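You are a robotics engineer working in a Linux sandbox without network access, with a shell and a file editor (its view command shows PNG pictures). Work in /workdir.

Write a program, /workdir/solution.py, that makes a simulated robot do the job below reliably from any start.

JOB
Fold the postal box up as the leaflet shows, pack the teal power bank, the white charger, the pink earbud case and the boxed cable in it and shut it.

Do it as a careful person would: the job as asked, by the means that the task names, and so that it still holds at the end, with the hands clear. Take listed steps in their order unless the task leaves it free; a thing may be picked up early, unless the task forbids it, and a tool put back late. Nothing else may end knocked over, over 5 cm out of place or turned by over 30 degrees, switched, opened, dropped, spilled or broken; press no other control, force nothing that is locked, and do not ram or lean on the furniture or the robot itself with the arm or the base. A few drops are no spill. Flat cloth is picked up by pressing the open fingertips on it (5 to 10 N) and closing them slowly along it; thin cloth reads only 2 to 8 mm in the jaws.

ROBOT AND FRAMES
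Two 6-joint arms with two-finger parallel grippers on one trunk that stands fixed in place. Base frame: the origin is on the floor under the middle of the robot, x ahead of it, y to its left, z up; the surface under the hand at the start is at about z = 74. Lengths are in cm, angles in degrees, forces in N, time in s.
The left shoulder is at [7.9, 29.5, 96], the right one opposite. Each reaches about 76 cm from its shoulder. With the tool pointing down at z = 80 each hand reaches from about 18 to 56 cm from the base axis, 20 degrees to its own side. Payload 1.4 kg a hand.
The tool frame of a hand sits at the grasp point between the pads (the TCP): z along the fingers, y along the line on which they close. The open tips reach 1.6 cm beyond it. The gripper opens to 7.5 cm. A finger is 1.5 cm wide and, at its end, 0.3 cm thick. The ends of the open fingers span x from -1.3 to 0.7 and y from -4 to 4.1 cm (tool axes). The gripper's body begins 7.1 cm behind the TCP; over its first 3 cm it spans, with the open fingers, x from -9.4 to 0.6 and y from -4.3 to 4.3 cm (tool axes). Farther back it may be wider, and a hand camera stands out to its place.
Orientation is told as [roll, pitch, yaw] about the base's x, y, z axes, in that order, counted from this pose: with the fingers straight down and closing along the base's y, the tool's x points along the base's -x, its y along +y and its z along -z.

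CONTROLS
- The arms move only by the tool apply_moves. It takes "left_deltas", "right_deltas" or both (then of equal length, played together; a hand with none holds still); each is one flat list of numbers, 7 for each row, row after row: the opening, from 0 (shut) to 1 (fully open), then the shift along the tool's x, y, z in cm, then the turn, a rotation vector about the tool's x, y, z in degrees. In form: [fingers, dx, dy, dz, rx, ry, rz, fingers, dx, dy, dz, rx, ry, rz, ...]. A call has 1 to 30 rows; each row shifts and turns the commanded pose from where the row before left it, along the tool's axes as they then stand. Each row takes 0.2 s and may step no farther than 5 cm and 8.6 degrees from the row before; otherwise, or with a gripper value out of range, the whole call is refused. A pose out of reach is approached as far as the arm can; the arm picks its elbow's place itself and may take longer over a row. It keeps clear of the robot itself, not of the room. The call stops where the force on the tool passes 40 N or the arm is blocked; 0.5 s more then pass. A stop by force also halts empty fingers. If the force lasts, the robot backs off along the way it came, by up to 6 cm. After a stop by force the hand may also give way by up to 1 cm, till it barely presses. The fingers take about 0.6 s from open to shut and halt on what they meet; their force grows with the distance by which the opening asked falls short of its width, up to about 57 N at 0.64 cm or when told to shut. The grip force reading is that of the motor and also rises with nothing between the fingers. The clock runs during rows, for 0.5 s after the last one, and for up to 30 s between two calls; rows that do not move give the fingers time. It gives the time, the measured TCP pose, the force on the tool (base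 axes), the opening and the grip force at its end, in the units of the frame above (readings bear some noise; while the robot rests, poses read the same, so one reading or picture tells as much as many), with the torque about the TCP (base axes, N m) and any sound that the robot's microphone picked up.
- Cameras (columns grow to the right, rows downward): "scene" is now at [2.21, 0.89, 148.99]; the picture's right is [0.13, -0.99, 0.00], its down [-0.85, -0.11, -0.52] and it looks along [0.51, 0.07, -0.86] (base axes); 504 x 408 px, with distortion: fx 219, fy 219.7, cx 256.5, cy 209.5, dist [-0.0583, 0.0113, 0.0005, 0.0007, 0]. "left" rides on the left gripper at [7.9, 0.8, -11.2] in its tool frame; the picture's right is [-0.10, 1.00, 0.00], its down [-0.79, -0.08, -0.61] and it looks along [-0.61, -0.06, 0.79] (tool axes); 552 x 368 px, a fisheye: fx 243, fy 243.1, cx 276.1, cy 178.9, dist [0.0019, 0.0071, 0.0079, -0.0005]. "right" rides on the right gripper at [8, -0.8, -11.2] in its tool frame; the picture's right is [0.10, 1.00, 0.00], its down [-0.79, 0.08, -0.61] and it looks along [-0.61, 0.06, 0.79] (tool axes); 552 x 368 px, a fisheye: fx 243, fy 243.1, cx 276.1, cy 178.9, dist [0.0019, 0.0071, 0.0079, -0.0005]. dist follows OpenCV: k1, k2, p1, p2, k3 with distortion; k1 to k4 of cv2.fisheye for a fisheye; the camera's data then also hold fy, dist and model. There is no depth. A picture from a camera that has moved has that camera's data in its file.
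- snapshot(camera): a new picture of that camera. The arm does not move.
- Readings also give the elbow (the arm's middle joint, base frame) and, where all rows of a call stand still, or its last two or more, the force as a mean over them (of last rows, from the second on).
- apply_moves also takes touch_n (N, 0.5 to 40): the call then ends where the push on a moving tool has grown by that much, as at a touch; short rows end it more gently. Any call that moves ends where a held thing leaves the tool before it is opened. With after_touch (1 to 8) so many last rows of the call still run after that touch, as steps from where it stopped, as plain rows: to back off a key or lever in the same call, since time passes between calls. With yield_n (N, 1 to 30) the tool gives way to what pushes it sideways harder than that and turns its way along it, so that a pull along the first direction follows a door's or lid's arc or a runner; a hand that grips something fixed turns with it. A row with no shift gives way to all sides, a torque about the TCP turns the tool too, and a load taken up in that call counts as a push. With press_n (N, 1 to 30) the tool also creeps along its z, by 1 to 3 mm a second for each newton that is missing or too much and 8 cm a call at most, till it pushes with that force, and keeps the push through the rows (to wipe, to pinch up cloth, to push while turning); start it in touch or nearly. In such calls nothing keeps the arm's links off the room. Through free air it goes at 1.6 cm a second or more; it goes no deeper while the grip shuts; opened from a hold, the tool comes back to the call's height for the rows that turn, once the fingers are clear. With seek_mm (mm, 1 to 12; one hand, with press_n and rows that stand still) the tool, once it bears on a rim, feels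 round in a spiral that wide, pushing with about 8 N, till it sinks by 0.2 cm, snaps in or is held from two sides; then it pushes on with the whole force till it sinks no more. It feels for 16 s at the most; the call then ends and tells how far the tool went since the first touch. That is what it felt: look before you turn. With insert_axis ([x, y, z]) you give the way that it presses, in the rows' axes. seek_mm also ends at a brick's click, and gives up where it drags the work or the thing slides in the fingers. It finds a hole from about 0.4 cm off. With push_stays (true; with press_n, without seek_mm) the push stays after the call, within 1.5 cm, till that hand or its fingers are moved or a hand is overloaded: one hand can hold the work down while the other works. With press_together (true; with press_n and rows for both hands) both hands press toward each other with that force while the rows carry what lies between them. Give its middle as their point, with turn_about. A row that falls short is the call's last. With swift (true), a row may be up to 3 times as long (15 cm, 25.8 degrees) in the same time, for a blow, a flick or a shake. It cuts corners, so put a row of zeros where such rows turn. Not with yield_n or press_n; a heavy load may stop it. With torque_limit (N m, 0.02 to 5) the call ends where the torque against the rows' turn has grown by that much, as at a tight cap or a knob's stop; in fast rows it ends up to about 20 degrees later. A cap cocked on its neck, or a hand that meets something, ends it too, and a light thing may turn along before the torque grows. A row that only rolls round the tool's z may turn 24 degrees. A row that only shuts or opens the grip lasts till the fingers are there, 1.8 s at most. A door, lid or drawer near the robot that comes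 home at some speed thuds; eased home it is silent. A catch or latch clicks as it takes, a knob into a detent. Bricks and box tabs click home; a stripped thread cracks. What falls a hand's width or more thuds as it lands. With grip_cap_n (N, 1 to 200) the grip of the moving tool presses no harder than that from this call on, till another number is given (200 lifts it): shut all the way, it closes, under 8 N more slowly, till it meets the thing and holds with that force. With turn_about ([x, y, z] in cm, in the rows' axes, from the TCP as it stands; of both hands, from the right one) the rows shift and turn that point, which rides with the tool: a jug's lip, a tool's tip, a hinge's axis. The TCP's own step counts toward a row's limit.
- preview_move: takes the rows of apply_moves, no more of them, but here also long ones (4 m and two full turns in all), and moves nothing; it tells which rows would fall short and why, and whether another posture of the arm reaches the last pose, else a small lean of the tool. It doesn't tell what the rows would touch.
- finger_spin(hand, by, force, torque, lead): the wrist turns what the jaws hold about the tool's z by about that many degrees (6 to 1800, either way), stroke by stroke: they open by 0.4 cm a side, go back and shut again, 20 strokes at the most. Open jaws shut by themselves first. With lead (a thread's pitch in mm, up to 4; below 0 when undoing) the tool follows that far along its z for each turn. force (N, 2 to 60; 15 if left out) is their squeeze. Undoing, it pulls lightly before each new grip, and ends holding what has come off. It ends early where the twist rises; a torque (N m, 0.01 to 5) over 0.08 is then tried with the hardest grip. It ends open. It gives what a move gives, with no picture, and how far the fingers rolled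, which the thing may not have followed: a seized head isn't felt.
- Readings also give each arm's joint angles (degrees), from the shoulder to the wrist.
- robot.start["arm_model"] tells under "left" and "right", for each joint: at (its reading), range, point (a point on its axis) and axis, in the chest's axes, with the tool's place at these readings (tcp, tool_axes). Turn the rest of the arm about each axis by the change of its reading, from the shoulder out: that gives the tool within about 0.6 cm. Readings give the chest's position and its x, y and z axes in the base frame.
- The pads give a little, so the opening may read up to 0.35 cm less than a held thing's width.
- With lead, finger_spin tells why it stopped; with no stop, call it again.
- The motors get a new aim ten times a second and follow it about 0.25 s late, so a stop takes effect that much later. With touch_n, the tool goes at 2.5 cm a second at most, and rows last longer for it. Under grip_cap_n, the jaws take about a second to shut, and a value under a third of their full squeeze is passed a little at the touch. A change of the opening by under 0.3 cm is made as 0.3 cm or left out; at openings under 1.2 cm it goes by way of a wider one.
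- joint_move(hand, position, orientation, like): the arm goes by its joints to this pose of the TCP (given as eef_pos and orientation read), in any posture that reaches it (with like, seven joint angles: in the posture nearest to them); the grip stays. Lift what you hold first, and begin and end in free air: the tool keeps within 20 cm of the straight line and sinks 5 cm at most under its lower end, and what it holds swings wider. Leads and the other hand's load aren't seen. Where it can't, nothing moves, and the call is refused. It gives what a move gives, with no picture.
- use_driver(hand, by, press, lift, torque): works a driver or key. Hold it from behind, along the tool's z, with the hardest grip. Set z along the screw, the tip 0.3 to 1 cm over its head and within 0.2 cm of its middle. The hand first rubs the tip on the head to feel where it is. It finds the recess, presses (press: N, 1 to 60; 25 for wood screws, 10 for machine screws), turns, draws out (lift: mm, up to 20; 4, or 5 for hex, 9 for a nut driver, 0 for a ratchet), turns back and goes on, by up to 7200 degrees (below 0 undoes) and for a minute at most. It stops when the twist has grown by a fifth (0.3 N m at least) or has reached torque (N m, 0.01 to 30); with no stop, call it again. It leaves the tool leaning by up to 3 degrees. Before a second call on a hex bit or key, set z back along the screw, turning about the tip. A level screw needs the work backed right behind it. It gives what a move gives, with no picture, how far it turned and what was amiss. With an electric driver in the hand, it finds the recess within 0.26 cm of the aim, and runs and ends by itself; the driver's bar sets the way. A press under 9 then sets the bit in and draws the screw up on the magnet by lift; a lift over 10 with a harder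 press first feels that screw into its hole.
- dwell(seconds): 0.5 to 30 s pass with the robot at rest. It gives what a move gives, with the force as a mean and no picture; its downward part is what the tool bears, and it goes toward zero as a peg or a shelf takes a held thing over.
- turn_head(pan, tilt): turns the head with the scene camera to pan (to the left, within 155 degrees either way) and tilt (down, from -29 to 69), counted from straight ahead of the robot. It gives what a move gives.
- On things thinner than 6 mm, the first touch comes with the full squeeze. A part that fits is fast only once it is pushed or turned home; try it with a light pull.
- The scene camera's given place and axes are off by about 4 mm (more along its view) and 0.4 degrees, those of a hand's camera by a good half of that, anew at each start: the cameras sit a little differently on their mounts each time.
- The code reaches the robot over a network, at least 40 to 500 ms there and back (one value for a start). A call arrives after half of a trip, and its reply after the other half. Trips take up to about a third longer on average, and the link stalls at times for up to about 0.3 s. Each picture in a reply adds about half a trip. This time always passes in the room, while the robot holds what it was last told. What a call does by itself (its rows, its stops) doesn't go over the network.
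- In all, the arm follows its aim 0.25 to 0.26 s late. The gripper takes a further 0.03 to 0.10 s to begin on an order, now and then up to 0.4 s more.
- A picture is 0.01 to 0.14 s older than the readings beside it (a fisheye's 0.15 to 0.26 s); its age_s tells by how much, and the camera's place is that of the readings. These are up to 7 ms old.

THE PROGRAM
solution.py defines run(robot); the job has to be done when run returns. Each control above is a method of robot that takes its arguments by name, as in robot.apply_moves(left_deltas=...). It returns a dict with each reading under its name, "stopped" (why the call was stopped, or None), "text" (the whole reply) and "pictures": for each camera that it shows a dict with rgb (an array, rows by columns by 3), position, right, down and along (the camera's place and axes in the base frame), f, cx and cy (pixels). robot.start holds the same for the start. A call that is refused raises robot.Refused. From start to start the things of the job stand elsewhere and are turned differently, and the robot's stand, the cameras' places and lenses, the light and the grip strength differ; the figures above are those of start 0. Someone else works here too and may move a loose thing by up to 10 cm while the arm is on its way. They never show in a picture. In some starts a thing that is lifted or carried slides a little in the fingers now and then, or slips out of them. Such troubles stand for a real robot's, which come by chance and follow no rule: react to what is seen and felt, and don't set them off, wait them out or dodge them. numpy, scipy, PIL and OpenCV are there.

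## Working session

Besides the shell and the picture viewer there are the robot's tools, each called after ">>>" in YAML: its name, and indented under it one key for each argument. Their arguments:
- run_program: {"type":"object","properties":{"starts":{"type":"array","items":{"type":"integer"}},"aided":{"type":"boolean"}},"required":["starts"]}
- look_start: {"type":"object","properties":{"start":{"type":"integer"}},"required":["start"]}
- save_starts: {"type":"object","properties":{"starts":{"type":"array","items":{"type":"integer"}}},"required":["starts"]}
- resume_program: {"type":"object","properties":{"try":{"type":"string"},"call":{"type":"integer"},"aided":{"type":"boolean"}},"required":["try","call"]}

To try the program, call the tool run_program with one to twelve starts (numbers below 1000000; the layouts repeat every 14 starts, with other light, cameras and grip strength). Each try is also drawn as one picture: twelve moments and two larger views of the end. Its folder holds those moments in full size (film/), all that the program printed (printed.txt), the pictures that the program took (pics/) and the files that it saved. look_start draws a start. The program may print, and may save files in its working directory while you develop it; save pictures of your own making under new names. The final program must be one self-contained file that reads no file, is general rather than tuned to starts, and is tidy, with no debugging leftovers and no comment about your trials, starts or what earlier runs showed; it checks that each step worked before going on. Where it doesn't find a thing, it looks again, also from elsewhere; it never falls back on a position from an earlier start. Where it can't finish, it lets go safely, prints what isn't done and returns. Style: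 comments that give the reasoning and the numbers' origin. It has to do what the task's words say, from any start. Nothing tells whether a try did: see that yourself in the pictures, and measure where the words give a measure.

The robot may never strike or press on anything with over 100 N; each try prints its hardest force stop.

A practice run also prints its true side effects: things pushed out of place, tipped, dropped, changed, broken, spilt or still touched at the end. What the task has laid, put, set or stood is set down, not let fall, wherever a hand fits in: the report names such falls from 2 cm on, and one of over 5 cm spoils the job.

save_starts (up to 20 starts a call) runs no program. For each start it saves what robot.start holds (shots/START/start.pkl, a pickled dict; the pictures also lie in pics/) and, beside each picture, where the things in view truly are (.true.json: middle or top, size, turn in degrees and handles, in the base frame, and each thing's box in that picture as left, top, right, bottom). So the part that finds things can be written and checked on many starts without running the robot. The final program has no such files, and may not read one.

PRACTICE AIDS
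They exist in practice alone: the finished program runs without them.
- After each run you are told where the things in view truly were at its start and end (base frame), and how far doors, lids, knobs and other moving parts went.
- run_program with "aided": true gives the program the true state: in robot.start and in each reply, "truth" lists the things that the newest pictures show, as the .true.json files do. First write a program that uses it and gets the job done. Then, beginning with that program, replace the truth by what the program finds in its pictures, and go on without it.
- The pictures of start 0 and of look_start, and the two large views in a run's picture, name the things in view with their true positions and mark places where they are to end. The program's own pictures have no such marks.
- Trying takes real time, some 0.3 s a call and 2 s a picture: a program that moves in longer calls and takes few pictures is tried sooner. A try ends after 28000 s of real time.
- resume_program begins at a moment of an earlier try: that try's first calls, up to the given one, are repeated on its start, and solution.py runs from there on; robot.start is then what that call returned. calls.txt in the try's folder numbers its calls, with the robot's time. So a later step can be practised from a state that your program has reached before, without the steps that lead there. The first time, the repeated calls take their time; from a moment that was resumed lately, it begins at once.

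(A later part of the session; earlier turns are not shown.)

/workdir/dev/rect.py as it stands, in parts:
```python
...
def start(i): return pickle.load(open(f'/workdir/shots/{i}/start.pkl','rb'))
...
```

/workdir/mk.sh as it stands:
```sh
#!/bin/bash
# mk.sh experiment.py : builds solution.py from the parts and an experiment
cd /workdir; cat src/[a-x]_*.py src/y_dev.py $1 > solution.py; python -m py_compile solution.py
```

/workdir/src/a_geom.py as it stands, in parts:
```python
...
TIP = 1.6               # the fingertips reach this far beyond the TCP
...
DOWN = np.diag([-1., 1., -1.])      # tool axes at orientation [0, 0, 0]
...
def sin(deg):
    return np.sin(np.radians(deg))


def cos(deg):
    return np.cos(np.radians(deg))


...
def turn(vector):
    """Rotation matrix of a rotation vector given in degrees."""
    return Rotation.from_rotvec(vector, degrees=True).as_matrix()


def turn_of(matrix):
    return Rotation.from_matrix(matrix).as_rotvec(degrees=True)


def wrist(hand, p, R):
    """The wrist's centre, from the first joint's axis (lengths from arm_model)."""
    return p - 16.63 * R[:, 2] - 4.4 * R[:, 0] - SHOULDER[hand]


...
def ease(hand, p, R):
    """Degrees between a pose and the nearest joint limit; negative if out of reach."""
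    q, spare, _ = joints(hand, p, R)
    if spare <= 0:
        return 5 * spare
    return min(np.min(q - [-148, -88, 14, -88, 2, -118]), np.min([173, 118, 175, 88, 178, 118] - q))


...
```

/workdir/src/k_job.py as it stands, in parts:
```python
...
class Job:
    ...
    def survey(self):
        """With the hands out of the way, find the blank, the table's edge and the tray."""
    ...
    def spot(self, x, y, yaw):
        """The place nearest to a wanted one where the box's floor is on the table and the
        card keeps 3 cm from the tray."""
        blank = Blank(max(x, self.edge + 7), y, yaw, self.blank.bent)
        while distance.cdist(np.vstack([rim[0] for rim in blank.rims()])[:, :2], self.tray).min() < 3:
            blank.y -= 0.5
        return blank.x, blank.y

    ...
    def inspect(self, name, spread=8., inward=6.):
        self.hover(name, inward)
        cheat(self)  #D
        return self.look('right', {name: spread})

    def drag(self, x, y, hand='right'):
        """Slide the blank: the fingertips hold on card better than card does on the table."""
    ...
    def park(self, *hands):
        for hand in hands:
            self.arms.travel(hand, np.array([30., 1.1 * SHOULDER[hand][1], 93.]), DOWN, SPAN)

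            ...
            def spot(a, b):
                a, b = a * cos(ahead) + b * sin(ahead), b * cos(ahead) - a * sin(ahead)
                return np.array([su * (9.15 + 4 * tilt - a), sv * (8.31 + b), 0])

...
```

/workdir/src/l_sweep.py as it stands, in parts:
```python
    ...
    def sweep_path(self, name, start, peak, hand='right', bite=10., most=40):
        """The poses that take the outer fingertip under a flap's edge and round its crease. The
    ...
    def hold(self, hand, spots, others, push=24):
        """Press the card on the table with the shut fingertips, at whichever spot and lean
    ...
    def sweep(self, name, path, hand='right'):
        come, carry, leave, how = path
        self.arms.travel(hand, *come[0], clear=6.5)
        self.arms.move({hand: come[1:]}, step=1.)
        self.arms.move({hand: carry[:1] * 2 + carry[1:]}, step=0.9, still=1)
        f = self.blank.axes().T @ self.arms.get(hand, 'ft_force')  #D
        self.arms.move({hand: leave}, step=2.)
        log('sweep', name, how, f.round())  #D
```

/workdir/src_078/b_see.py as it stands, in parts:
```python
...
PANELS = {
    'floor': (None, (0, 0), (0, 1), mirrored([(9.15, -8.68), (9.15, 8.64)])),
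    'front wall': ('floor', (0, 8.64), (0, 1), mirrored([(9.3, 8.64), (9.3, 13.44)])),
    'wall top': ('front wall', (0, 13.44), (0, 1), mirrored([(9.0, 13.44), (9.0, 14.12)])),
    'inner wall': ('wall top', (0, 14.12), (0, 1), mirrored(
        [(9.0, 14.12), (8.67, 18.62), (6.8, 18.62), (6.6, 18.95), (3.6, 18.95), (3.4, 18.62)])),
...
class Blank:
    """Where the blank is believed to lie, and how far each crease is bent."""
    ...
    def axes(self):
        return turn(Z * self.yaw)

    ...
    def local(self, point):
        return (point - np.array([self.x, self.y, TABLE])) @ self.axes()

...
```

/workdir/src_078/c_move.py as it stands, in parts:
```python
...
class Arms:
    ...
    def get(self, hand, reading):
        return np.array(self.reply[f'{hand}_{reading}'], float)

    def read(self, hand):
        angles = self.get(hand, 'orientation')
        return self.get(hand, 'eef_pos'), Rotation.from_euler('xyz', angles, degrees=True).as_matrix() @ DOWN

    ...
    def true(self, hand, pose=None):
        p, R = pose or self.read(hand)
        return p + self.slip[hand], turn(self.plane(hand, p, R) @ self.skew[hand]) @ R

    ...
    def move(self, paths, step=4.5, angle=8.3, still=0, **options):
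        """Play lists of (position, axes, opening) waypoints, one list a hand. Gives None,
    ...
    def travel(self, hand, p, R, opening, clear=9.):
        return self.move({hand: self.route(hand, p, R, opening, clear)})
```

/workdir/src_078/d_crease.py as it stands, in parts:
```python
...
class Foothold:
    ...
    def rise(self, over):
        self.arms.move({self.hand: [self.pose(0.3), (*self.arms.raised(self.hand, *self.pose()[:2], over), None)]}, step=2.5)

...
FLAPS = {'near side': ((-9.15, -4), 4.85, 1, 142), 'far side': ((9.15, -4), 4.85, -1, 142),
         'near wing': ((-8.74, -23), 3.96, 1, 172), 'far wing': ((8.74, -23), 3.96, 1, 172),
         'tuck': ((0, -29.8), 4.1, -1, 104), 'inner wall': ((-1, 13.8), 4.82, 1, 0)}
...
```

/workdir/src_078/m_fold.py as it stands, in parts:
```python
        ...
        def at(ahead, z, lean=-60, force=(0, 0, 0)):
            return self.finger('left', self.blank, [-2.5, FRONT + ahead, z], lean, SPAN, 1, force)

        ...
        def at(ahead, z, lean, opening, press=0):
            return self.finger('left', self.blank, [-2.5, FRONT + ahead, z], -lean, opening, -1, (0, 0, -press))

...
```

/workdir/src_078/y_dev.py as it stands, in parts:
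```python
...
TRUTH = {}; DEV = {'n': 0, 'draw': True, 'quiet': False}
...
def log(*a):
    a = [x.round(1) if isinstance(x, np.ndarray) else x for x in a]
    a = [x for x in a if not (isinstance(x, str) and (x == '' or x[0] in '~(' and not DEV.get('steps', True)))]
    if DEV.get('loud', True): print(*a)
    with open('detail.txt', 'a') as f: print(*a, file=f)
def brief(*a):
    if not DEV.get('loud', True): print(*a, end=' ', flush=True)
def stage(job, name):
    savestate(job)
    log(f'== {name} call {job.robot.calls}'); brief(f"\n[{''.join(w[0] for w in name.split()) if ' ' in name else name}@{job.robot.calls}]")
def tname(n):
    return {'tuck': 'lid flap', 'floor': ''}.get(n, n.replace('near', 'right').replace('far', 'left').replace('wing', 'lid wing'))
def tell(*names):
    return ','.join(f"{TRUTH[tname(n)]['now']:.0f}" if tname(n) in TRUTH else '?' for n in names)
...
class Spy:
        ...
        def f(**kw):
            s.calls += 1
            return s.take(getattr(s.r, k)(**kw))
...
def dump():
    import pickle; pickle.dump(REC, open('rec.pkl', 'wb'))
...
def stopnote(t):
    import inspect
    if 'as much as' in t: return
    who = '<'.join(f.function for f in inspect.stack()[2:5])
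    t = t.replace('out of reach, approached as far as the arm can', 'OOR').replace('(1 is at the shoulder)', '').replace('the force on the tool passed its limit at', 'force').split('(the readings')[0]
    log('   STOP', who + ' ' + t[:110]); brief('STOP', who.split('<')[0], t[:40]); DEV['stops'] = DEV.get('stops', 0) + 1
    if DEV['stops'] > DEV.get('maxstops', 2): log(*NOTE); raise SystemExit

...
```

>>> run_program:
  starts: [0,2,5,6,9,13]
  aided: true

```text
start 0: the program ran to its end; ended at 61 s after 39 calls; force stops 0; side effects: none; picture: runs/079_start0/film.png
truly, at the start (base frame, cm): postal box middle [42.1, -12.9, 74.1], turned 176.0 degrees; teal power bank middle [62.7, 11.8, 75.7], turned 148.0 degrees; postal box inside top [42.0, -13.1, 74.3], turned 176.0 degrees; white charger middle [55.9, 16.0, 75.7], turned 148.0 degrees; pink earbud case middle [49.6, 20.0, 75.7], turned 148.0 degrees; boxed cable middle [42.8, 24.2, 75.6], turned 148.0 degrees; postal box right side middle [30.5, -12.1, 74.1], turned to 0.0 degrees (shut 90.0, open 0.0); postal box right front ear middle [31.3, -0.9, 74.1], turned to -0.0 degrees (shut 90.0, open 0.0); postal box front wall middle [42.8, -1.8, 74.1], turned to -0.0 degrees (shut 90.0, open 0.0); postal box wall top middle [43.0, 0.9, 74.1], turned to -0.0 degrees (shut 90.0, open 0.0); postal box inner wall middle [43.2, 3.6, 74.1], turned to 0.0 degrees (shut 90.0, open 0.0); postal box right back ear middle [29.8, -23.1, 74.1], turned to 0.0 degrees (shut 90.0, open 0.0); postal box back wall middle [41.3, -23.9, 74.1], turned to -0.0 degrees (shut 90.0, open 0.0); work tray middle [52.9, 18.4, 74.3], turned 148.0 degrees; postal box left side middle [53.6, -13.7, 74.1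], turned to 0.0 degrees (shut 90.0, open 0.0); postal box left front ear middle [54.4, -2.5, 74.1], turned to -0.0 degrees (shut 90.0, open 0.0)
truly, at the end (base frame, cm): postal box middle [38.8, -13.4, 74.1], turned 178.0 degrees; teal power bank middle [62.7, 11.8, 75.7], turned 148.0 degrees; postal box inside top [38.7, -13.6, 74.3], turned 178.0 degrees; white charger middle [55.9, 16.0, 75.7], turned 148.0 degrees; pink earbud case middle [49.6, 20.0, 75.7], turned 148.0 degrees; boxed cable middle [42.8, 24.2, 75.6], turned 148.0 degrees; postal box right side middle [27.2, -12.9, 74.2], turned to 0.3 degrees (shut 90.0, open 0.0); postal box right back ear middle [26.8, -23.9, 74.2], turned to 0.2 degrees (shut 90.0, open 0.0); postal box left side middle [50.3, -13.8, 74.2], turned to 0.4 degrees (shut 90.0, open 0.0); postal box front wall middle [39.2, -2.3, 74.2], turned to 0.2 degrees (shut 90.0, open 0.0); postal box back wall middle [38.3, -24.5, 74.1], turned to 0.0 degrees (shut 90.0, open 0.0); postal box left front ear middle [50.7, -2.6, 74.2], turned to -0.0 degrees (shut 90.0, open 0.0); postal box right front ear middle [27.7, -1.7, 74.2], turned to 0.3 degrees (shut 90.0, open 0.0); postal box wall top middle [39.3, 0.4, 74.2], turned to -0.0 degrees (shut 90.0, open 0.0); postal box left back ear middle [49.9, -24.9, 74.2], turned to 0.3 degrees (shut 90.0, open 0.0); postal box inner wall middle [39.4, 3.1, 74.2], turned to -0.0 degrees (shut 90.0, open 0.0)
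truly, parts that move: postal box right side turns from 90 (shut) to 0 (open) degrees: 0 at the start, 0 to 0.3 on the way, 0.3 at the end; postal box right front ear turns from 90 (shut) to 0 (open) degrees: -0 at the start, -0 to 0.3 on the way, 0.3 at the end; postal box front wall turns from 90 (shut) to 0 (open) degrees: -0 at the start, -0 to 0.2 on the way, 0.2 at the end; postal box wall top turns from 90 (shut) to 0 (open) degrees: -0 at the start, -0 to -0 on the way, -0 at the end; postal box inner wall turns from 90 (shut) to 0 (open) degrees: 0 at the start, 0 to 0 on the way, -0 at the end; postal box right back ear turns from 90 (shut) to 0 (open) degrees: 0 at the start, 0 to 0.2 on the way, 0.2 at the end; postal box back wall turns from 90 (shut) to 0 (open) degrees: -0 at the start, -0 to 0.1 on the way, 0 at the end; postal box left side turns from 90 (shut) to 0 (open) degrees: 0 at the start, 0 to 0.4 on the way, 0.4 at the end
edge 21.5 
[ns@18] 39,-14,-2 STOP travel right hand OOR: row 6 (row 6: the arm wo STOP sweep right hand OOR: row 6 (row 6: the arm wo STOP sweep right hand OOR: row 1 (row 1: the arm wo b9 l40 -> 0 [0. 0.] 0; STOP travel right hand OOR: row 2 (row 2: the arm wo STOP sweep right hand OOR: row 1 (row 1: the arm wo STOP sweep right hand OOR: row 2 (row 2: the arm wo b14 l40 -> 0 [0. 0.] 0; b12 l10 -> 0 [ 0.  -0.1] 0; STOP travel left hand OOR: row 1 (row 1: the arm wou

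start 2: the program crashed; ended at 28 s after 22 calls; force stops 0; side effects: none; picture: runs/079_start2/film.png
truly, at the start (base frame, cm): postal box middle [35.9, -11.2, 74.1], turned -159.0 degrees; teal power bank middle [39.8, 27.6, 75.7], turned -26.0 degrees; postal box inside top [36.0, -11.4, 74.3], turned -159.0 degrees; white charger middle [47.0, 24.1, 75.7], turned -26.0 degrees; pink earbud case middle [53.6, 20.8, 75.7], turned -26.0 degrees; boxed cable middle [60.8, 17.3, 75.6], turned -26.0 degrees; postal box front wall middle [31.8, -0.9, 74.1], turned to -0.0 degrees (shut 90.0, open 0.0); postal box right front ear middle [21.0, -5.0, 74.1], turned to -0.0 degrees (shut 90.0, open 0.0); postal box wall top middle [30.8, 1.6, 74.1], turned to -0.0 degrees (shut 90.0, open 0.0); postal box inner wall middle [29.9, 4.1, 74.1], turned to 0.0 degrees (shut 90.0, open 0.0); postal box right side middle [25.1, -15.4, 74.1], turned to 0.0 degrees (shut 90.0, open 0.0); postal box left front ear middle [42.5, 3.5, 74.1], turned to -0.0 degrees (shut 90.0, open 0.0); postal box left side middle [46.7, -7.0, 74.1], turned to 0.0 degrees (shut 90.0, open 0.0); postal box right back ear middle [29.2, -25.7, 74.1], turned to 0.0 degrees (shut 90.0, open 0.0); postal box back wall middle [40.0, -21.5, 74.1], turned to -0.0 degrees (shut 90.0, open 0.0); postal box left back ear middle [50.7, -17.3, 74.1], turned to 0.0 degrees (shut 90.0, open 0.0)
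truly, at the end (base frame, cm): postal box middle [38.1, -13.7, 74.1], turned -161.0 degrees; teal power bank middle [39.8, 27.6, 75.7], turned -26.0 degrees; postal box inside top [38.2, -13.9, 74.3], turned -161.0 degrees; white charger middle [47.0, 24.1, 75.7], turned -26.0 degrees; pink earbud case middle [53.6, 20.8, 75.7], turned -26.0 degrees; boxed cable middle [60.8, 17.3, 75.6], turned -26.0 degrees; postal box back wall middle [41.6, -24.2, 74.2], turned to 0.1 degrees (shut 90.0, open 0.0); postal box front wall middle [34.6, -3.2, 74.2], turned to 0.2 degrees (shut 90.0, open 0.0); postal box right side middle [27.1, -17.4, 74.2], turned to 0.4 degrees (shut 90.0, open 0.0); postal box left front ear middle [45.5, 0.6, 74.2], turned to 0.4 degrees (shut 90.0, open 0.0); postal box wall top middle [33.7, -0.6, 74.2], turned to -0.0 degrees (shut 90.0, open 0.0); postal box right back ear middle [30.7, -27.8, 74.2], turned to 0.3 degrees (shut 90.0, open 0.0); postal box inner wall middle [32.9, 2.0, 74.2], turned to -0.0 degrees (shut 90.0, open 0.0); postal box left side middle [49.1, -10.0, 74.2], turned to 0.2 degrees (shut 90.0, open 0.0); postal box left back ear middle [52.6, -20.5, 74.2], turned to 0.3 degrees (shut 90.0, open 0.0); postal box lid middle [45.0, -34.2, 74.2], turned to -0.1 degrees (shut 90.0, open 0.0)
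truly, parts that move: postal box front wall turns from 90 (shut) to 0 (open) degrees: -0 at the start, -0 to 0.2 on the way, 0.2 at the end; postal box right front ear turns from 90 (shut) to 0 (open) degrees: -0 at the start, -0 to 0.3 on the way, 0.3 at the end; postal box wall top turns from 90 (shut) to 0 (open) degrees: -0 at the start, -0 to -0 on the way, -0 at the end; postal box inner wall turns from 90 (shut) to 0 (open) degrees: 0 at the start, 0 to 0 on the way, -0 at the end; postal box right side turns from 90 (shut) to 0 (open) degrees: 0 at the start, 0 to 0.4 on the way, 0.4 at the end; postal box left front ear turns from 90 (shut) to 0 (open) degrees: -0 at the start, -0 to 0.4 on the way, 0.4 at the end; postal box left side turns from 90 (shut) to 0 (open) degrees: 0 at the start, 0 to 0.2 on the way, 0.2 at the end; postal box right back ear turns from 90 (shut) to 0 (open) degrees: 0 at the start, 0 to 0.3 on the way, 0.3 at the end
edge 18.75 
[ns@18] 38,-13,19 STOP travel left hand OOR: row 11 (row 11: the arm w STOP land left hand OOR: row 1 (row 1: the arm wou STOP land left hand OOR: row 4 (row 4: the arm wou STOP bear left hand OOR: row 1 (row 1: the arm wou Traceback (most recent call last):
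  File "<frozen runpy>", line 203, in _run_module_as_main
  File "<frozen runpy>", line 88, in _run_code
  File "solution.py", line 1440, in run
    P = job.sweep_path(name, 0, 135); foot = job.hold('left', spots, P[0] + P[1][::3] + P[2][-1:])
                                             ~~~~~~~~^^^^^^^^^^^^^^^^^^^^^^^^^^^^^^^^^^^^^^^^^^^^^
  File "solution.py", line 997, in hold
    foot.land(push, 7)
    ~~~~~~~~~^^^^^^^^^
  File "solution.py", line 639, in land
    self.bear(push)
    ~~~~~~~~~^^^^^^
  File "solution.py", line 621, in bear
    raise Trouble('the hand was stopped')
<run_path>.Trouble: the hand was stopped

start 5: the program crashed; ended at 30 s after 22 calls; force stops 0; side effects: none; picture: runs/079_start5/film.png
truly, at the start (base frame, cm): postal box middle [49.1, -19.5, 74.1], turned 158.0 degrees; teal power bank middle [57.5, 8.3, 75.7], turned 148.0 degrees; postal box inside top [49.1, -19.7, 74.3], turned 158.0 degrees; white charger middle [50.6, 12.5, 75.7], turned 148.0 degrees; pink earbud case middle [44.4, 16.5, 75.7], turned 148.0 degrees; boxed cable middle [37.6, 20.8, 75.6], turned 148.0 degrees; postal box right side middle [38.4, -15.2, 74.1], turned to 0.0 degrees (shut 90.0, open 0.0); postal box right front ear middle [42.6, -4.8, 74.1], turned to -0.0 degrees (shut 90.0, open 0.0); postal box right back ear middle [34.3, -25.4, 74.1], turned to 0.0 degrees (shut 90.0, open 0.0); postal box front wall middle [53.3, -9.3, 74.1], turned to -0.0 degrees (shut 90.0, open 0.0); postal box wall top middle [54.3, -6.7, 74.1], turned to -0.0 degrees (shut 90.0, open 0.0); work tray middle [47.7, 14.9, 74.3], turned 148.0 degrees; postal box inner wall middle [55.3, -4.2, 74.1], turned to 0.0 degrees (shut 90.0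, open 0.0); postal box back wall middle [45.0, -29.8, 74.1], turned to -0.0 degrees (shut 90.0, open 0.0); postal box right lid wing middle [31.2, -36.0, 74.1], turned to 0.0 degrees (shut 90.0, open 0.0); postal box left side middle [59.9, -23.9, 74.1], turned to 0.0 degrees (shut 90.0, open 0.0)
truly, at the end (base frame, cm): postal box middle [40.8, -15.4, 74.1], turned 162.0 degrees; teal power bank middle [57.5, 8.3, 75.7], turned 148.0 degrees; postal box inside top [40.8, -15.5, 74.3], turned 162.0 degrees; white charger middle [50.6, 12.5, 75.7], turned 148.0 degrees; pink earbud case middle [44.4, 16.5, 75.7], turned 148.0 degrees; boxed cable middle [37.6, 20.8, 75.6], turned 148.0 degrees; postal box right side middle [29.8, -11.8, 74.2], turned to 0.1 degrees (shut 90.0, open 0.0); postal box wall top middle [45.1, -2.2, 74.2], turned to -0.0 degrees (shut 90.0, open 0.0); postal box front wall middle [44.2, -4.8, 74.2], turned to 0.3 degrees (shut 90.0, open 0.0); postal box right back ear middle [26.4, -22.3, 74.2], turned to 0.1 degrees (shut 90.0, open 0.0); postal box inner wall middle [45.9, 0.3, 74.2], turned to -0.0 degrees (shut 90.0, open 0.0); postal box back wall middle [37.4, -25.9, 74.2], turned to 0.0 degrees (shut 90.0, open 0.0); postal box right front ear middle [33.3, -1.1, 74.2], turned to 0.0 degrees (shut 90.0, open 0.0); postal box left front ear middle [55.3, -8.2, 74.2], turned to 0.2 degrees (shut 90.0, open 0.0); postal box left side middle [51.8, -18.9, 74.2], turned to 0.2 degrees (shut 90.0, open 0.0); postal box right lid wing middle [24.0, -33.0, 74.2], turned to 0.0 degrees (shut 90.0, open 0.0)
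truly, parts that move: postal box right side turns from 90 (shut) to 0 (open) degrees: 0 at the start, 0 to 0.1 on the way, 0.1 at the end; postal box right front ear turns from 90 (shut) to 0 (open) degrees: -0 at the start, -0 to -0 on the way, 0 at the end; postal box right back ear turns from 90 (shut) to 0 (open) degrees: 0 at the start, 0 to 0.1 on the way, 0.1 at the end; postal box front wall turns from 90 (shut) to 0 (open) degrees: -0 at the start, -0 to 0.5 on the way, 0.3 at the end; postal box wall top turns from 90 (shut) to 0 (open) degrees: -0 at the start, -0 to -0 on the way, -0 at the end; postal box inner wall turns from 90 (shut) to 0 (open) degrees: 0 at the start, 0 to 0 on the way, -0 at the end; postal box back wall turns from 90 (shut) to 0 (open) degrees: -0 at the start, -0 to 0.1 on the way, 0 at the end; postal box right lid wing turns from 90 (shut) to 0 (open) degrees: 0 at the start, 0 to 0 on the way, 0 at the end
edge 22.5 
[ns@18] 41,-15,-18 STOP travel left hand OOR: row 12 (row 12: the arm w STOP land left hand OOR: row 1 (row 1: the arm wou STOP land left hand OOR: row 1 (row 1: the arm wou STOP bear left hand OOR: row 1 (row 1: the arm wou Traceback (most recent call last):
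  File "<frozen runpy>", line 203, in _run_module_as_main
  File "<frozen runpy>", line 88, in _run_code
  File "solution.py", line 1440, in run
    P = job.sweep_path(name, 0, 135); foot = job.hold('left', spots, P[0] + P[1][::3] + P[2][-1:])
                                             ~~~~~~~~^^^^^^^^^^^^^^^^^^^^^^^^^^^^^^^^^^^^^^^^^^^^^
  File "solution.py", line 997, in hold
    foot.land(push, 7)
    ~~~~~~~~~^^^^^^^^^
  File "solution.py", line 639, in land
    self.bear(push)
    ~~~~~~~~~^^^^^^
  File "solution.py", line 621, in bear
    raise Trouble('the hand was stopped')
<run_path>.Trouble: the hand was stopped

start 6: the program crashed; ended at 34 s after 22 calls; force stops 0; side effects: none; picture: runs/079_start6/film.png
truly, at the start (base frame, cm): postal box middle [45.8, -15.0, 74.1], turned -178.0 degrees; teal power bank middle [52.9, 14.8, 75.7], turned 5.0 degrees; postal box inside top [45.8, -15.2, 74.3], turned -178.0 degrees; white charger middle [60.8, 15.6, 75.7], turned 5.0 degrees; pink earbud case middle [68.2, 16.1, 75.7], turned 5.0 degrees; boxed cable middle [76.2, 16.8, 75.6], turned 5.0 degrees; postal box right side middle [34.2, -15.5, 74.1], turned to 0.0 degrees (shut 90.0, open 0.0); postal box right front ear middle [33.8, -4.3, 74.1], turned to -0.0 degrees (shut 90.0, open 0.0); postal box right back ear middle [34.7, -26.5, 74.1], turned to 0.0 degrees (shut 90.0, open 0.0); postal box front wall middle [45.4, -4.0, 74.1], turned to -0.0 degrees (shut 90.0, open 0.0); postal box wall top middle [45.2, -1.2, 74.1], turned to -0.0 degrees (shut 90.0, open 0.0); postal box inner wall middle [45.1, 1.5, 74.1], turned to 0.0 degrees (shut 90.0, open 0.0); postal box back wall middle [46.2, -26.1, 74.1], turned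 to -0.0 degrees (shut 90.0, open 0.0); postal box right lid wing middle [36.1, -37.4, 74.1], turned to 0.0 degrees (shut 90.0, open 0.0); postal box left side middle [57.3, -14.6, 74.1], turned to 0.0 degrees (shut 90.0, open 0.0); postal box left front ear middle [56.9, -3.4, 74.1], turned to -0.0 degrees (shut 90.0, open 0.0)
truly, at the end (base frame, cm): postal box middle [39.4, -14.8, 74.1], turned -173.0 degrees; teal power bank middle [52.9, 14.8, 75.7], turned 5.0 degrees; postal box inside top [39.5, -14.9, 74.3], turned -173.0 degrees; white charger middle [60.8, 15.6, 75.7], turned 5.0 degrees; pink earbud case middle [68.2, 16.1, 75.7], turned 5.0 degrees; boxed cable middle [76.2, 16.8, 75.6], turned 5.0 degrees; postal box wall top middle [37.8, -1.1, 74.2], turned to -0.0 degrees (shut 90.0, open 0.0); postal box front wall middle [38.1, -3.8, 74.2], turned to 0.1 degrees (shut 90.0, open 0.0); postal box inner wall middle [37.5, 1.6, 74.2], turned to -0.0 degrees (shut 90.0, open 0.0); postal box back wall middle [40.8, -25.8, 74.2], turned to 0.1 degrees (shut 90.0, open 0.0); postal box right side middle [28.0, -16.2, 74.2], turned to 0.3 degrees (shut 90.0, open 0.0); postal box left front ear middle [49.6, -2.2, 74.2], turned to 0.2 degrees (shut 90.0, open 0.0); postal box right back ear middle [29.3, -27.1, 74.2], turned to 0.2 degrees (shut 90.0, open 0.0); postal box left side middle [50.9, -13.4, 74.2], turned to 0.3 degrees (shut 90.0, open 0.0); postal box right front ear middle [26.6, -5.0, 74.2], turned to 0.0 degrees (shut 90.0, open 0.0); postal box left back ear middle [52.2, -24.3, 74.2], turned to 0.1 degrees (shut 90.0, open 0.0)
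truly, parts that move: postal box right side turns from 90 (shut) to 0 (open) degrees: 0 at the start, 0 to 0.3 on the way, 0.3 at the end; postal box right front ear turns from 90 (shut) to 0 (open) degrees: -0 at the start, -0 to -0 on the way, 0 at the end; postal box right back ear turns from 90 (shut) to 0 (open) degrees: 0 at the start, 0 to 0.2 on the way, 0.2 at the end; postal box front wall turns from 90 (shut) to 0 (open) degrees: -0 at the start, -0 to 0.1 on the way, 0.1 at the end; postal box wall top turns from 90 (shut) to 0 (open) degrees: -0 at the start, -0 to -0 on the way, -0 at the end; postal box inner wall turns from 90 (shut) to 0 (open) degrees: 0 at the start, 0 to 0 on the way, -0 at the end; postal box back wall turns from 90 (shut) to 0 (open) degrees: -0 at the start, -0 to 0.1 on the way, 0.1 at the end; postal box right lid wing turns from 90 (shut) to 0 (open) degrees: 0 at the start, 0 to 0.1 on the way, 0.1 at the end
edge 31.75 
[ns@18] 39,-14,7 STOP travel left hand OOR: row 11 (row 11: the arm w STOP land left hand OOR: row 1 (row 1: the arm wou STOP land left hand OOR: row 7 (row 7: the arm wou STOP bear left hand OOR: row 1 (row 1: the arm wou Traceback (most recent call last):
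  File "<frozen runpy>", line 203, in _run_module_as_main
  File "<frozen runpy>", line 88, in _run_code
  File "solution.py", line 1440, in run
    P = job.sweep_path(name, 0, 135); foot = job.hold('left', spots, P[0] + P[1][::3] + P[2][-1:])
                                             ~~~~~~~~^^^^^^^^^^^^^^^^^^^^^^^^^^^^^^^^^^^^^^^^^^^^^
  File "solution.py", line 997, in hold
    foot.land(push, 7)
    ~~~~~~~~~^^^^^^^^^
  File "solution.py", line 639, in land
    self.bear(push)
    ~~~~~~~~~^^^^^^
  File "solution.py", line 621, in bear
    raise Trouble('the hand was stopped')
<run_path>.Trouble: the hand was stopped

start 9: the program ran to its end; ended at 71 s after 45 calls; force stops 0; side effects: none; picture: runs/079_start9/film.png
truly, at the start (base frame, cm): postal box middle [44.7, -12.9, 74.1], turned 174.0 degrees; teal power bank middle [60.9, 16.0, 75.7], turned 163.0 degrees; postal box inside top [44.7, -13.1, 74.3], turned 174.0 degrees; white charger middle [53.3, 18.3, 75.7], turned 163.0 degrees; pink earbud case middle [46.2, 20.6, 75.7], turned 163.0 degrees; boxed cable middle [38.6, 23.0, 75.6], turned 163.0 degrees; postal box right side middle [33.2, -11.7, 74.1], turned to 0.0 degrees (shut 90.0, open 0.0); postal box right front ear middle [34.4, -0.5, 74.1], turned to -0.0 degrees (shut 90.0, open 0.0); work tray middle [49.8, 19.9, 74.3], turned 163.0 degrees; postal box right back ear middle [32.1, -22.7, 74.1], turned to 0.0 degrees (shut 90.0, open 0.0); postal box front wall middle [45.9, -1.9, 74.1], turned to -0.0 degrees (shut 90.0, open 0.0); postal box wall top middle [46.2, 0.8, 74.1], turned to -0.0 degrees (shut 90.0, open 0.0); postal box inner wall middle [46.5, 3.5, 74.1], turned to 0.0 degrees (shut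 90.0, open 0.0); postal box back wall middle [43.6, -23.9, 74.1], turned to -0.0 degrees (shut 90.0, open 0.0); postal box right lid wing middle [31.9, -33.6, 74.1], turned to 0.0 degrees (shut 90.0, open 0.0); postal box left side middle [56.2, -14.1, 74.1], turned to 0.0 degrees (shut 90.0, open 0.0)
truly, at the end (base frame, cm): postal box middle [39.1, -15.1, 74.2], turned -180.0 degrees; teal power bank middle [60.9, 16.0, 75.7], turned 163.0 degrees; postal box inside top [39.1, -15.3, 74.3], turned -180.0 degrees; white charger middle [53.3, 18.3, 75.7], turned 163.0 degrees; pink earbud case middle [46.2, 20.6, 75.7], turned 163.0 degrees; boxed cable middle [38.6, 23.0, 75.6], turned 163.0 degrees; postal box right front ear middle [27.7, -3.9, 75.1], turned to 0.3 degrees (shut 90.0, open 0.0); postal box front wall middle [39.1, -4.0, 74.2], turned to 0.2 degrees (shut 90.0, open 0.0); postal box wall top middle [39.1, -1.3, 74.2], turned to 0.0 degrees (shut 90.0, open 0.0); postal box back wall middle [39.1, -26.2, 74.2], turned to -0.0 degrees (shut 90.0, open 0.0); postal box inner wall middle [39.1, 1.4, 74.2], turned to 0.0 degrees (shut 90.0, open 0.0); postal box left side middle [50.7, -15.1, 74.2], turned to 1.0 degrees (shut 90.0, open 0.0); postal box left back ear middle [50.7, -26.1, 74.2], turned to 0.3 degrees (shut 90.0, open 0.0); postal box right side middle [27.7, -15.1, 75.1], turned to 23.1 degrees (shut 90.0, open 0.0); postal box right back ear middle [27.8, -26.2, 75.1], turned to 0.2 degrees (shut 90.0, open 0.0); postal box left front ear middle [50.6, -3.9, 74.2], turned to 0.2 degrees (shut 90.0, open 0.0)
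truly, parts that move: postal box right side turns from 90 (shut) to 0 (open) degrees: 0 at the start, -0.1 to 36 on the way, 23.1 at the end; postal box right front ear turns from 90 (shut) to 0 (open) degrees: -0 at the start, -0 to 0.3 on the way, 0.3 at the end; postal box right back ear turns from 90 (shut) to 0 (open) degrees: 0 at the start, 0 to 0.2 on the way, 0.2 at the end; postal box front wall turns from 90 (shut) to 0 (open) degrees: -0 at the start, -0 to 0.2 on the way, 0.2 at the end; postal box wall top turns from 90 (shut) to 0 (open) degrees: -0 at the start, -0 to -0 on the way, 0 at the end; postal box inner wall turns from 90 (shut) to 0 (open) degrees: 0 at the start, 0 to 0 on the way, 0 at the end; postal box back wall turns from 90 (shut) to 0 (open) degrees: -0 at the start, -0 to 0.1 on the way, -0 at the end; postal box right lid wing turns from 90 (shut) to 0 (open) degrees: 0 at the start, 0 to 0 on the way, 0 at the end
edge 27.25 
[ns@18] 39,-14,-4 STOP travel right hand OOR: row 6 (row 6: the arm wo STOP sweep right hand OOR: row 6 (row 6: the arm wo STOP sweep right hand OOR: row 1 (row 1: the arm wo b9 l40 -> 0 [0. 0.] 0; STOP travel right hand OOR: row 3 (row 3: the arm wo STOP sweep right hand OOR: row 2 (row 2: the arm wo STOP sweep right hand OOR: row 1 (row 1: the arm wo b14 l40 -> 0 [-0.1  0. ] 0; b12 l10 -> 23 [ 0.8 -0.6] -356; 
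[fs@44] 39,-15,-0 STOP travel left hand OOR: row 10 (row 10: the arm w

start 13: the program crashed; ended at 27 s after 22 calls; force stops 0; side effects: none; picture: runs/079_start13/film.png
truly, at the start (base frame, cm): postal box middle [36.2, -5.5, 74.1], turned -178.0 degrees; teal power bank middle [59.1, 18.7, 75.7], turned 155.0 degrees; postal box inside top [36.2, -5.7, 74.3], turned -178.0 degrees; white charger middle [51.8, 22.0, 75.7], turned 155.0 degrees; pink earbud case middle [45.1, 25.3, 75.7], turned 155.0 degrees; boxed cable middle [37.9, 28.7, 75.6], turned 155.0 degrees; postal box right side middle [24.6, -5.9, 74.1], turned to 0.0 degrees (shut 90.0, open 0.0); postal box right front ear middle [24.2, 5.3, 74.1], turned to -0.0 degrees (shut 90.0, open 0.0); postal box front wall middle [35.7, 5.6, 74.1], turned to -0.0 degrees (shut 90.0, open 0.0); postal box wall top middle [35.6, 8.3, 74.1], turned to -0.0 degrees (shut 90.0, open 0.0); postal box right back ear middle [25.0, -16.9, 74.1], turned to 0.0 degrees (shut 90.0, open 0.0); postal box inner wall middle [35.6, 11.0, 74.1], turned to 0.0 degrees (shut 90.0, open 0.0); postal box back wall middle [36.6, -16.6, 74.1], turned to -0.0 degrees (shut 90.0, open 0.0); postal box left side middle [47.7, -5.1, 74.1], turned to 0.0 degrees (shut 90.0, open 0.0); postal box left front ear middle [47.3, 6.2, 74.1], turned to -0.0 degrees (shut 90.0, open 0.0); work tray middle [48.6, 24.1, 74.3], turned 155.0 degrees
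truly, at the end (base frame, cm): postal box middle [37.9, -14.0, 74.1], turned -178.0 degrees; teal power bank middle [59.1, 18.7, 75.7], turned 155.0 degrees; postal box inside top [37.9, -14.2, 74.3], turned -178.0 degrees; white charger middle [51.8, 22.0, 75.7], turned 155.0 degrees; pink earbud case middle [45.1, 25.3, 75.7], turned 155.0 degrees; boxed cable middle [37.9, 28.7, 75.6], turned 155.0 degrees; postal box wall top middle [37.5, -0.2, 74.2], turned to -0.1 degrees (shut 90.0, open 0.0); postal box front wall middle [37.6, -3.0, 74.2], turned to 0.3 degrees (shut 90.0, open 0.0); postal box inner wall middle [37.5, 2.5, 74.2], turned to -0.0 degrees (shut 90.0, open 0.0); postal box back wall middle [38.3, -25.1, 74.2], turned to 0.1 degrees (shut 90.0, open 0.0); postal box right side middle [26.4, -14.4, 74.2], turned to 0.4 degrees (shut 90.0, open 0.0); postal box right back ear middle [26.7, -25.4, 74.2], turned to 0.2 degrees (shut 90.0, open 0.0); postal box left front ear middle [49.2, -2.5, 74.2], turned to 0.3 degrees (shut 90.0, open 0.0); postal box right front ear middle [26.1, -3.1, 74.2], turned to 0.3 degrees (shut 90.0, open 0.0); postal box left side middle [49.5, -13.7, 74.2], turned to 0.4 degrees (shut 90.0, open 0.0); postal box left back ear middle [49.8, -24.7, 74.2], turned to 0.3 degrees (shut 90.0, open 0.0)
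truly, parts that move: postal box right side turns from 90 (shut) to 0 (open) degrees: 0 at the start, 0 to 0.4 on the way, 0.4 at the end; postal box right front ear turns from 90 (shut) to 0 (open) degrees: -0 at the start, -0 to 0.4 on the way, 0.3 at the end; postal box front wall turns from 90 (shut) to 0 (open) degrees: -0 at the start, -0 to 0.4 on the way, 0.3 at the end; postal box wall top turns from 90 (shut) to 0 (open) degrees: -0 at the start, -0.1 to -0 on the way, -0.1 at the end; postal box right back ear turns from 90 (shut) to 0 (open) degrees: 0 at the start, 0 to 0.2 on the way, 0.2 at the end; postal box inner wall turns from 90 (shut) to 0 (open) degrees: 0 at the start, 0 to 0 on the way, -0 at the end; postal box back wall turns from 90 (shut) to 0 (open) degrees: -0 at the start, -0 to 0.2 on the way, 0.1 at the end; postal box left side turns from 90 (shut) to 0 (open) degrees: 0 at the start, 0 to 0.4 on the way, 0.4 at the end
edge 19.75 
[ns@18] 39,-13,2 STOP travel left hand OOR: row 10 (row 10: the arm w STOP land left hand OOR: row 1 (row 1: the arm wou STOP land left hand OOR: row 1 (row 1: the arm wou STOP bear left hand OOR: row 1 (row 1: the arm wou Traceback (most recent call last):
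  File "<frozen runpy>", line 203, in _run_module_as_main
  File "<frozen runpy>", line 88, in _run_code
  File "solution.py", line 1440, in run
    P = job.sweep_path(name, 0, 135); foot = job.hold('left', spots, P[0] + P[1][::3] + P[2][-1:])
                                             ~~~~~~~~^^^^^^^^^^^^^^^^^^^^^^^^^^^^^^^^^^^^^^^^^^^^^
  File "solution.py", line 997, in hold
    foot.land(push, 7)
    ~~~~~~~~~^^^^^^^^^
  File "solution.py", line 639, in land
    self.bear(push)
    ~~~~~~~~~^^^^^^
  File "solution.py", line 621, in bear
    raise Trouble('the hand was stopped')
<run_path>.Trouble: the hand was stopped
```

```bash
cd /workdir; for s in 0 2 9 13; do echo "-- $s"; grep -v "^  v" runs/079_start$s/detail.txt | cut -c1-190; done
```

```text
-- 0
drag z0.0 [-4.2 -0.8  0. ]
== near side call 18
hold z0.1 3.1 1 [0. 1.] 1 -30 0
   STOP travel<sweep<run right hand OOR: row 6 (row 6: the arm would meet the robot's body; short by 1.5 cm and 6.0 degrees)
   STOP sweep<run<<module> right hand OOR: row 6 (row 6: the arm would meet the robot's body; short by 0.8 cm and 1.0 degrees)
   STOP sweep<run<<module> right hand OOR: row 1 (row 1: the arm would meet the robot's body; short by 0.7 cm and 0.0 degrees)
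sweep near side (40, 1, 0) [ 4. -2.  4.]
   STOP travel<sweep<run right hand OOR: row 2 (row 2: the arm would meet the robot's body; short by 0.8 cm and 0.0 degrees)
   STOP sweep<run<<module> right hand OOR: row 1 (row 1: the arm would meet the robot's body; short by 0.8 cm and 0.0 degrees)
   STOP sweep<run<<module> right hand OOR: row 2 (row 2: the arm would meet the robot's body; short by 0.8 cm and 1.0 degrees)
sweep near side (40, 1, 0) [1. 1. 3.]
sweep near side (10, 1, 0) [-0. -1.  1.]
   STOP travel<park<run left hand OOR: row 1 (row 1: the arm would meet the other arm; short by 1.1 cm and 2.0 degrees)
hold z0.1
-- 2
drag z0.0 [ 2.1 -3.   0. ]
== near side call 18
   STOP travel<land<hold left hand OOR: row 11 (row 11: the arm would meet the other arm; short by 1.8 cm and 3.0 degrees)
   STOP land<hold<run left hand OOR: row 1 (row 1: the arm would meet the other arm; short by 1.3 cm and 2.0 degrees)
   STOP land<hold<run left hand OOR: row 4 (row 4: the arm would meet the other arm; short by 0.3 cm and 0.0 degrees)
   STOP bear<land<hold left hand OOR: row 1 (row 1: the arm would meet the other arm; short by 3.4 cm and 4.0 degrees)
-- 9
drag z0.0 [-6.7 -1.5  0. ]
== near side call 18
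hold z0.1 3.1 1 [0. 1.] 1 -30 0
   STOP travel<sweep<run right hand OOR: row 6 (row 6: the arm would meet the robot's body; short by 1.5 cm and 5.0 degrees)
   STOP sweep<run<<module> right hand OOR: row 6 (row 6: the arm would meet the robot's body; short by 0.5 cm and 0.0 degrees)
   STOP sweep<run<<module> right hand OOR: row 1 (row 1: the arm would meet the robot's body; short by 0.8 cm and 1.0 degrees)
sweep near side (40, 1, 0) [ 0.  0. -1.]
   STOP travel<sweep<run right hand OOR: row 3 (row 3: the arm would meet the robot's body; short by 2.4 cm and 0.0 degrees)
   STOP sweep<run<<module> right hand OOR: row 2 (row 2: the arm would meet the robot's body; short by 0.9 cm and 0.0 degrees)
   STOP sweep<run<<module> right hand OOR: row 1 (row 1: the arm would meet the robot's body; short by 0.9 cm and 0.0 degrees)
sweep near side (40, 1, 0) [0. 1. 1.]
sweep near side (10, 1, 0) [-13.  -2.   8.]
== far side call 44
   STOP travel<land<hold left hand OOR: row 10 (row 10: the arm would meet the other arm; short by 0.4 cm and 0.0 degrees)
hold
-- 13
drag z0.0 [ 1.3 -9.   0. ]
== near side call 18
   STOP travel<land<hold left hand OOR: row 10 (row 10: the arm would meet the other arm; short by 2.5 cm and 4.0 degrees)
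   STOP land<hold<run left hand OOR: row 1 (row 1: the arm would meet the other arm; short by 1.6 cm and 2.0 degrees)
   STOP land<hold<run left hand OOR: row 1 (row 1: the arm would meet the other arm; short by 0.4 cm and 0.0 degrees)
   STOP bear<land<hold left hand OOR: row 1 (row 1: the arm would meet the other arm; short by 1.3 cm and 2.0 degrees)
```

```bash
cd /workdir; cat dev/e_preview.py | cut -c1-200
```

```text
def run(robot):
    import pickle, re
    a = Arms(robot); rng = np.random.default_rng(2); out = []
    park = {'left': np.array([30., 36, 94]), 'right': np.array([30., -36, 94])}
    def orient(s):
        la = rng.uniform(0, 360); lean = turn(np.array([cos(la), sin(la), 0]) * rng.uniform(0, 25)) @ turn(X * -s * rng.uniform(0, 35))
        return lean @ turn(Z * (rng.uniform(-110, 110) - s * 35)) @ DOWN
    for n in range(50):
        h, o, s = ('left', 'right', 1) if n % 2 else ('right', 'left', -1)
        a.move({k: [(park[k], DOWN, SPAN)] for k in park})
        while True:
            c = np.array([rng.uniform(28, 44), rng.uniform(-8, 2) * s, 88.]); Ro = orient(-s)
            if ease(o, c, Ro) > 8: break
        if a.move({o: [(c, Ro, 0 if n % 4 < 2 else SPAN)]}): continue
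        k = 0
        while k < 20:
            az = rng.uniform(0, 180); d = np.array([cos(az), s * sin(az), rng.uniform(-0.2, 0.2)]); R = orient(s)
            P = [(c + d * j, R) for j in range(30, 0, -1)]
            P = [q for q in P if ease(h, *q) > 5]
            if len(P) < 15: continue
            p, R = a.aimed[h]; rows = []
            for q, S in P:
                rows += [1., *map(float, R.T @ (q - p)), *map(float, turn_of(R.T @ S))]; p, R = q, S
            try: t = robot.preview_move(**{h + '_deltas': rows})['text']
            except robot.Refused as e: t = 'refused ' + str(e)
            out.append((h, P, a.read(o), a.opening[o], t)); k += 1
    pickle.dump(out, open('pv.pkl', 'wb'))
```

```bash
cd /workdir; cat > tmp/e.py <<'E'
def previews(job):
    import pickle
    a = job.arms; rng = np.random.default_rng(int(abs(job.robot.start['right_eef_pos'][1]) * 100)); out = []
    job.park('left', 'right')
    while len(out) < 70:
        h, s = (('right', -1), ('right', -1), ('left', 1))[len(out) % 3]
        la = rng.uniform(0, 360); R = turn(np.array([cos(la), sin(la), 0]) * rng.uniform(10, 62)) @ turn(Z * rng.uniform(0, 360)) @ DOWN
        y, z = s * rng.uniform(-8, 45), rng.uniform(76, 88)
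        P = [(np.array([x, y, z]), R) for x in range(42, 12, -1)]
        P = [q for q in P if ease(h, *q) > 3]
        if len(P) < 15 or min(np.linalg.norm(wrist(h, *q)[:1]) for q in P) > 10: continue
        p, R = a.aimed[h]; rows = []
        for q, S in P:
            rows += [1., *map(float, R.T @ (q - p)), *map(float, turn_of(R.T @ S))]; p, R = q, S
        try: t = job.robot.preview_move(**{h + '_deltas': rows})['text']
        except job.robot.Refused as e: t = 'refused ' + str(e)
        out.append((h, P, t))
    pickle.dump(out, open('pv.pkl', 'wb'))
def run(robot):
    DEV.update(loud=False, steps=False, quiet=False, maxstops=8)
    job = Job(Spy(robot)); job.survey(); brief(f'edge {job.edge}'); previews(job)
    x, y = job.spot(39, -14, job.blank.yaw)
    if np.hypot(x - job.blank.x, y - job.blank.y) > 2: job.drag(x, y)
    for name, spots, m in (('near side', [(5, -3), (5, 1), (5, 5)], 25), ('far side', [(-3, -3), (-3, 1), (-3, 5)], 40)):
        job.inspect(name, spread=0.1); stage(job, name); brief(f'{job.blank.x:.0f},{job.blank.y:.0f},{job.blank.yaw:.0f}')
        P = job.sweep_path(name, 0, 135, most=m); job.arms.travel('right', *P[0][0], clear=6.5); foot = job.hold('left', spots, P[0] + P[1][::3] + P[2][-1:])
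        for bite, most in ((9, m), (14, m), (12, 5)):
            P = job.sweep_path(name, max(0, job.blank.bent[name]), 135, bite=bite, most=most); b = np.array(TRUTH['postal box']['centre'][:2]), TRUTH['postal box']['yaw']
            job.sweep(name, P); job.robot.snapshot(camera='right'); job.blank.bent[name] = TRUTH[tname(name)]['now']
            d = np.array(TRUTH['postal box']['centre'][:2]) - b[0]; dy = (TRUTH['postal box']['yaw'] - b[1] + 180) % 360 - 180
            job.blank = Blank(job.blank.x + d[0], job.blank.y + d[1], job.blank.yaw + dy, job.blank.bent)
            brief(f'b{bite} l{P[3][0]} -> {tell(name)} {d.round(1)} {dy:.0f};')
            if job.blank.bent[name] > 60: break
        foot.rise(7); job.park('left')
E
python - <<'E'
s=open('/workdir/src/y_dev.py').read()
s=s.replace("brief('STOP', who.split('<')[0], t[:40]);","brief('STOP', who.split('<')[0], t.split('the arm ')[-1].replace('would meet the ', '')[:22] if 'OOR' in t else t[-28:]);")
open('/workdir/src/y_dev.py','w').write(s)
s=open('/workdir/src/l_sweep.py').read()
s=s.replace('''        self.arms.move({hand: carry[:1] * 2 + carry[1:]}, step=0.9, still=1)
''','''        def at():  #D
            p, R = self.arms.true(hand); t = self.blank.local(p + R @ [0, how[1] * 2, TIP]) - [*FLAPS[name][0], 0]; o = np.array([*PANELS[name][2], 0.])  #D
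            F = self.blank.axes().T @ self.arms.get(hand, 'ft_force')  #D
            return f'({t @ o:.2f},{t[2]:.2f}|{F @ o:.0f},{F[2]:.0f})'  #D
        tr = [at()]  #D
        if DEV.get('trace'):  #D
            for part in (carry[:1] * 2, carry[1:2], carry[2:3], carry[3:4], carry[4:6], carry[6:9], carry[9:13]):  #D
                if part: self.arms.move({hand: part}, step=0.9); tr.append(at())  #D
            carry = carry[13:] or carry[-1:]  #D
        self.arms.move({hand: carry[:1] * 2 + carry[1:]}, step=0.9, still=1)
''').replace("log('sweep', name, how, f.round())","log('sweep', name, how, ' ' + ' '.join(tr), at())")
open('/workdir/src/l_sweep.py','w').write(s)
E
sed -i 's/maxstops=8/maxstops=8, trace=True/' tmp/e.py; ./mk.sh tmp/e.py
```

```text
(no output)
```

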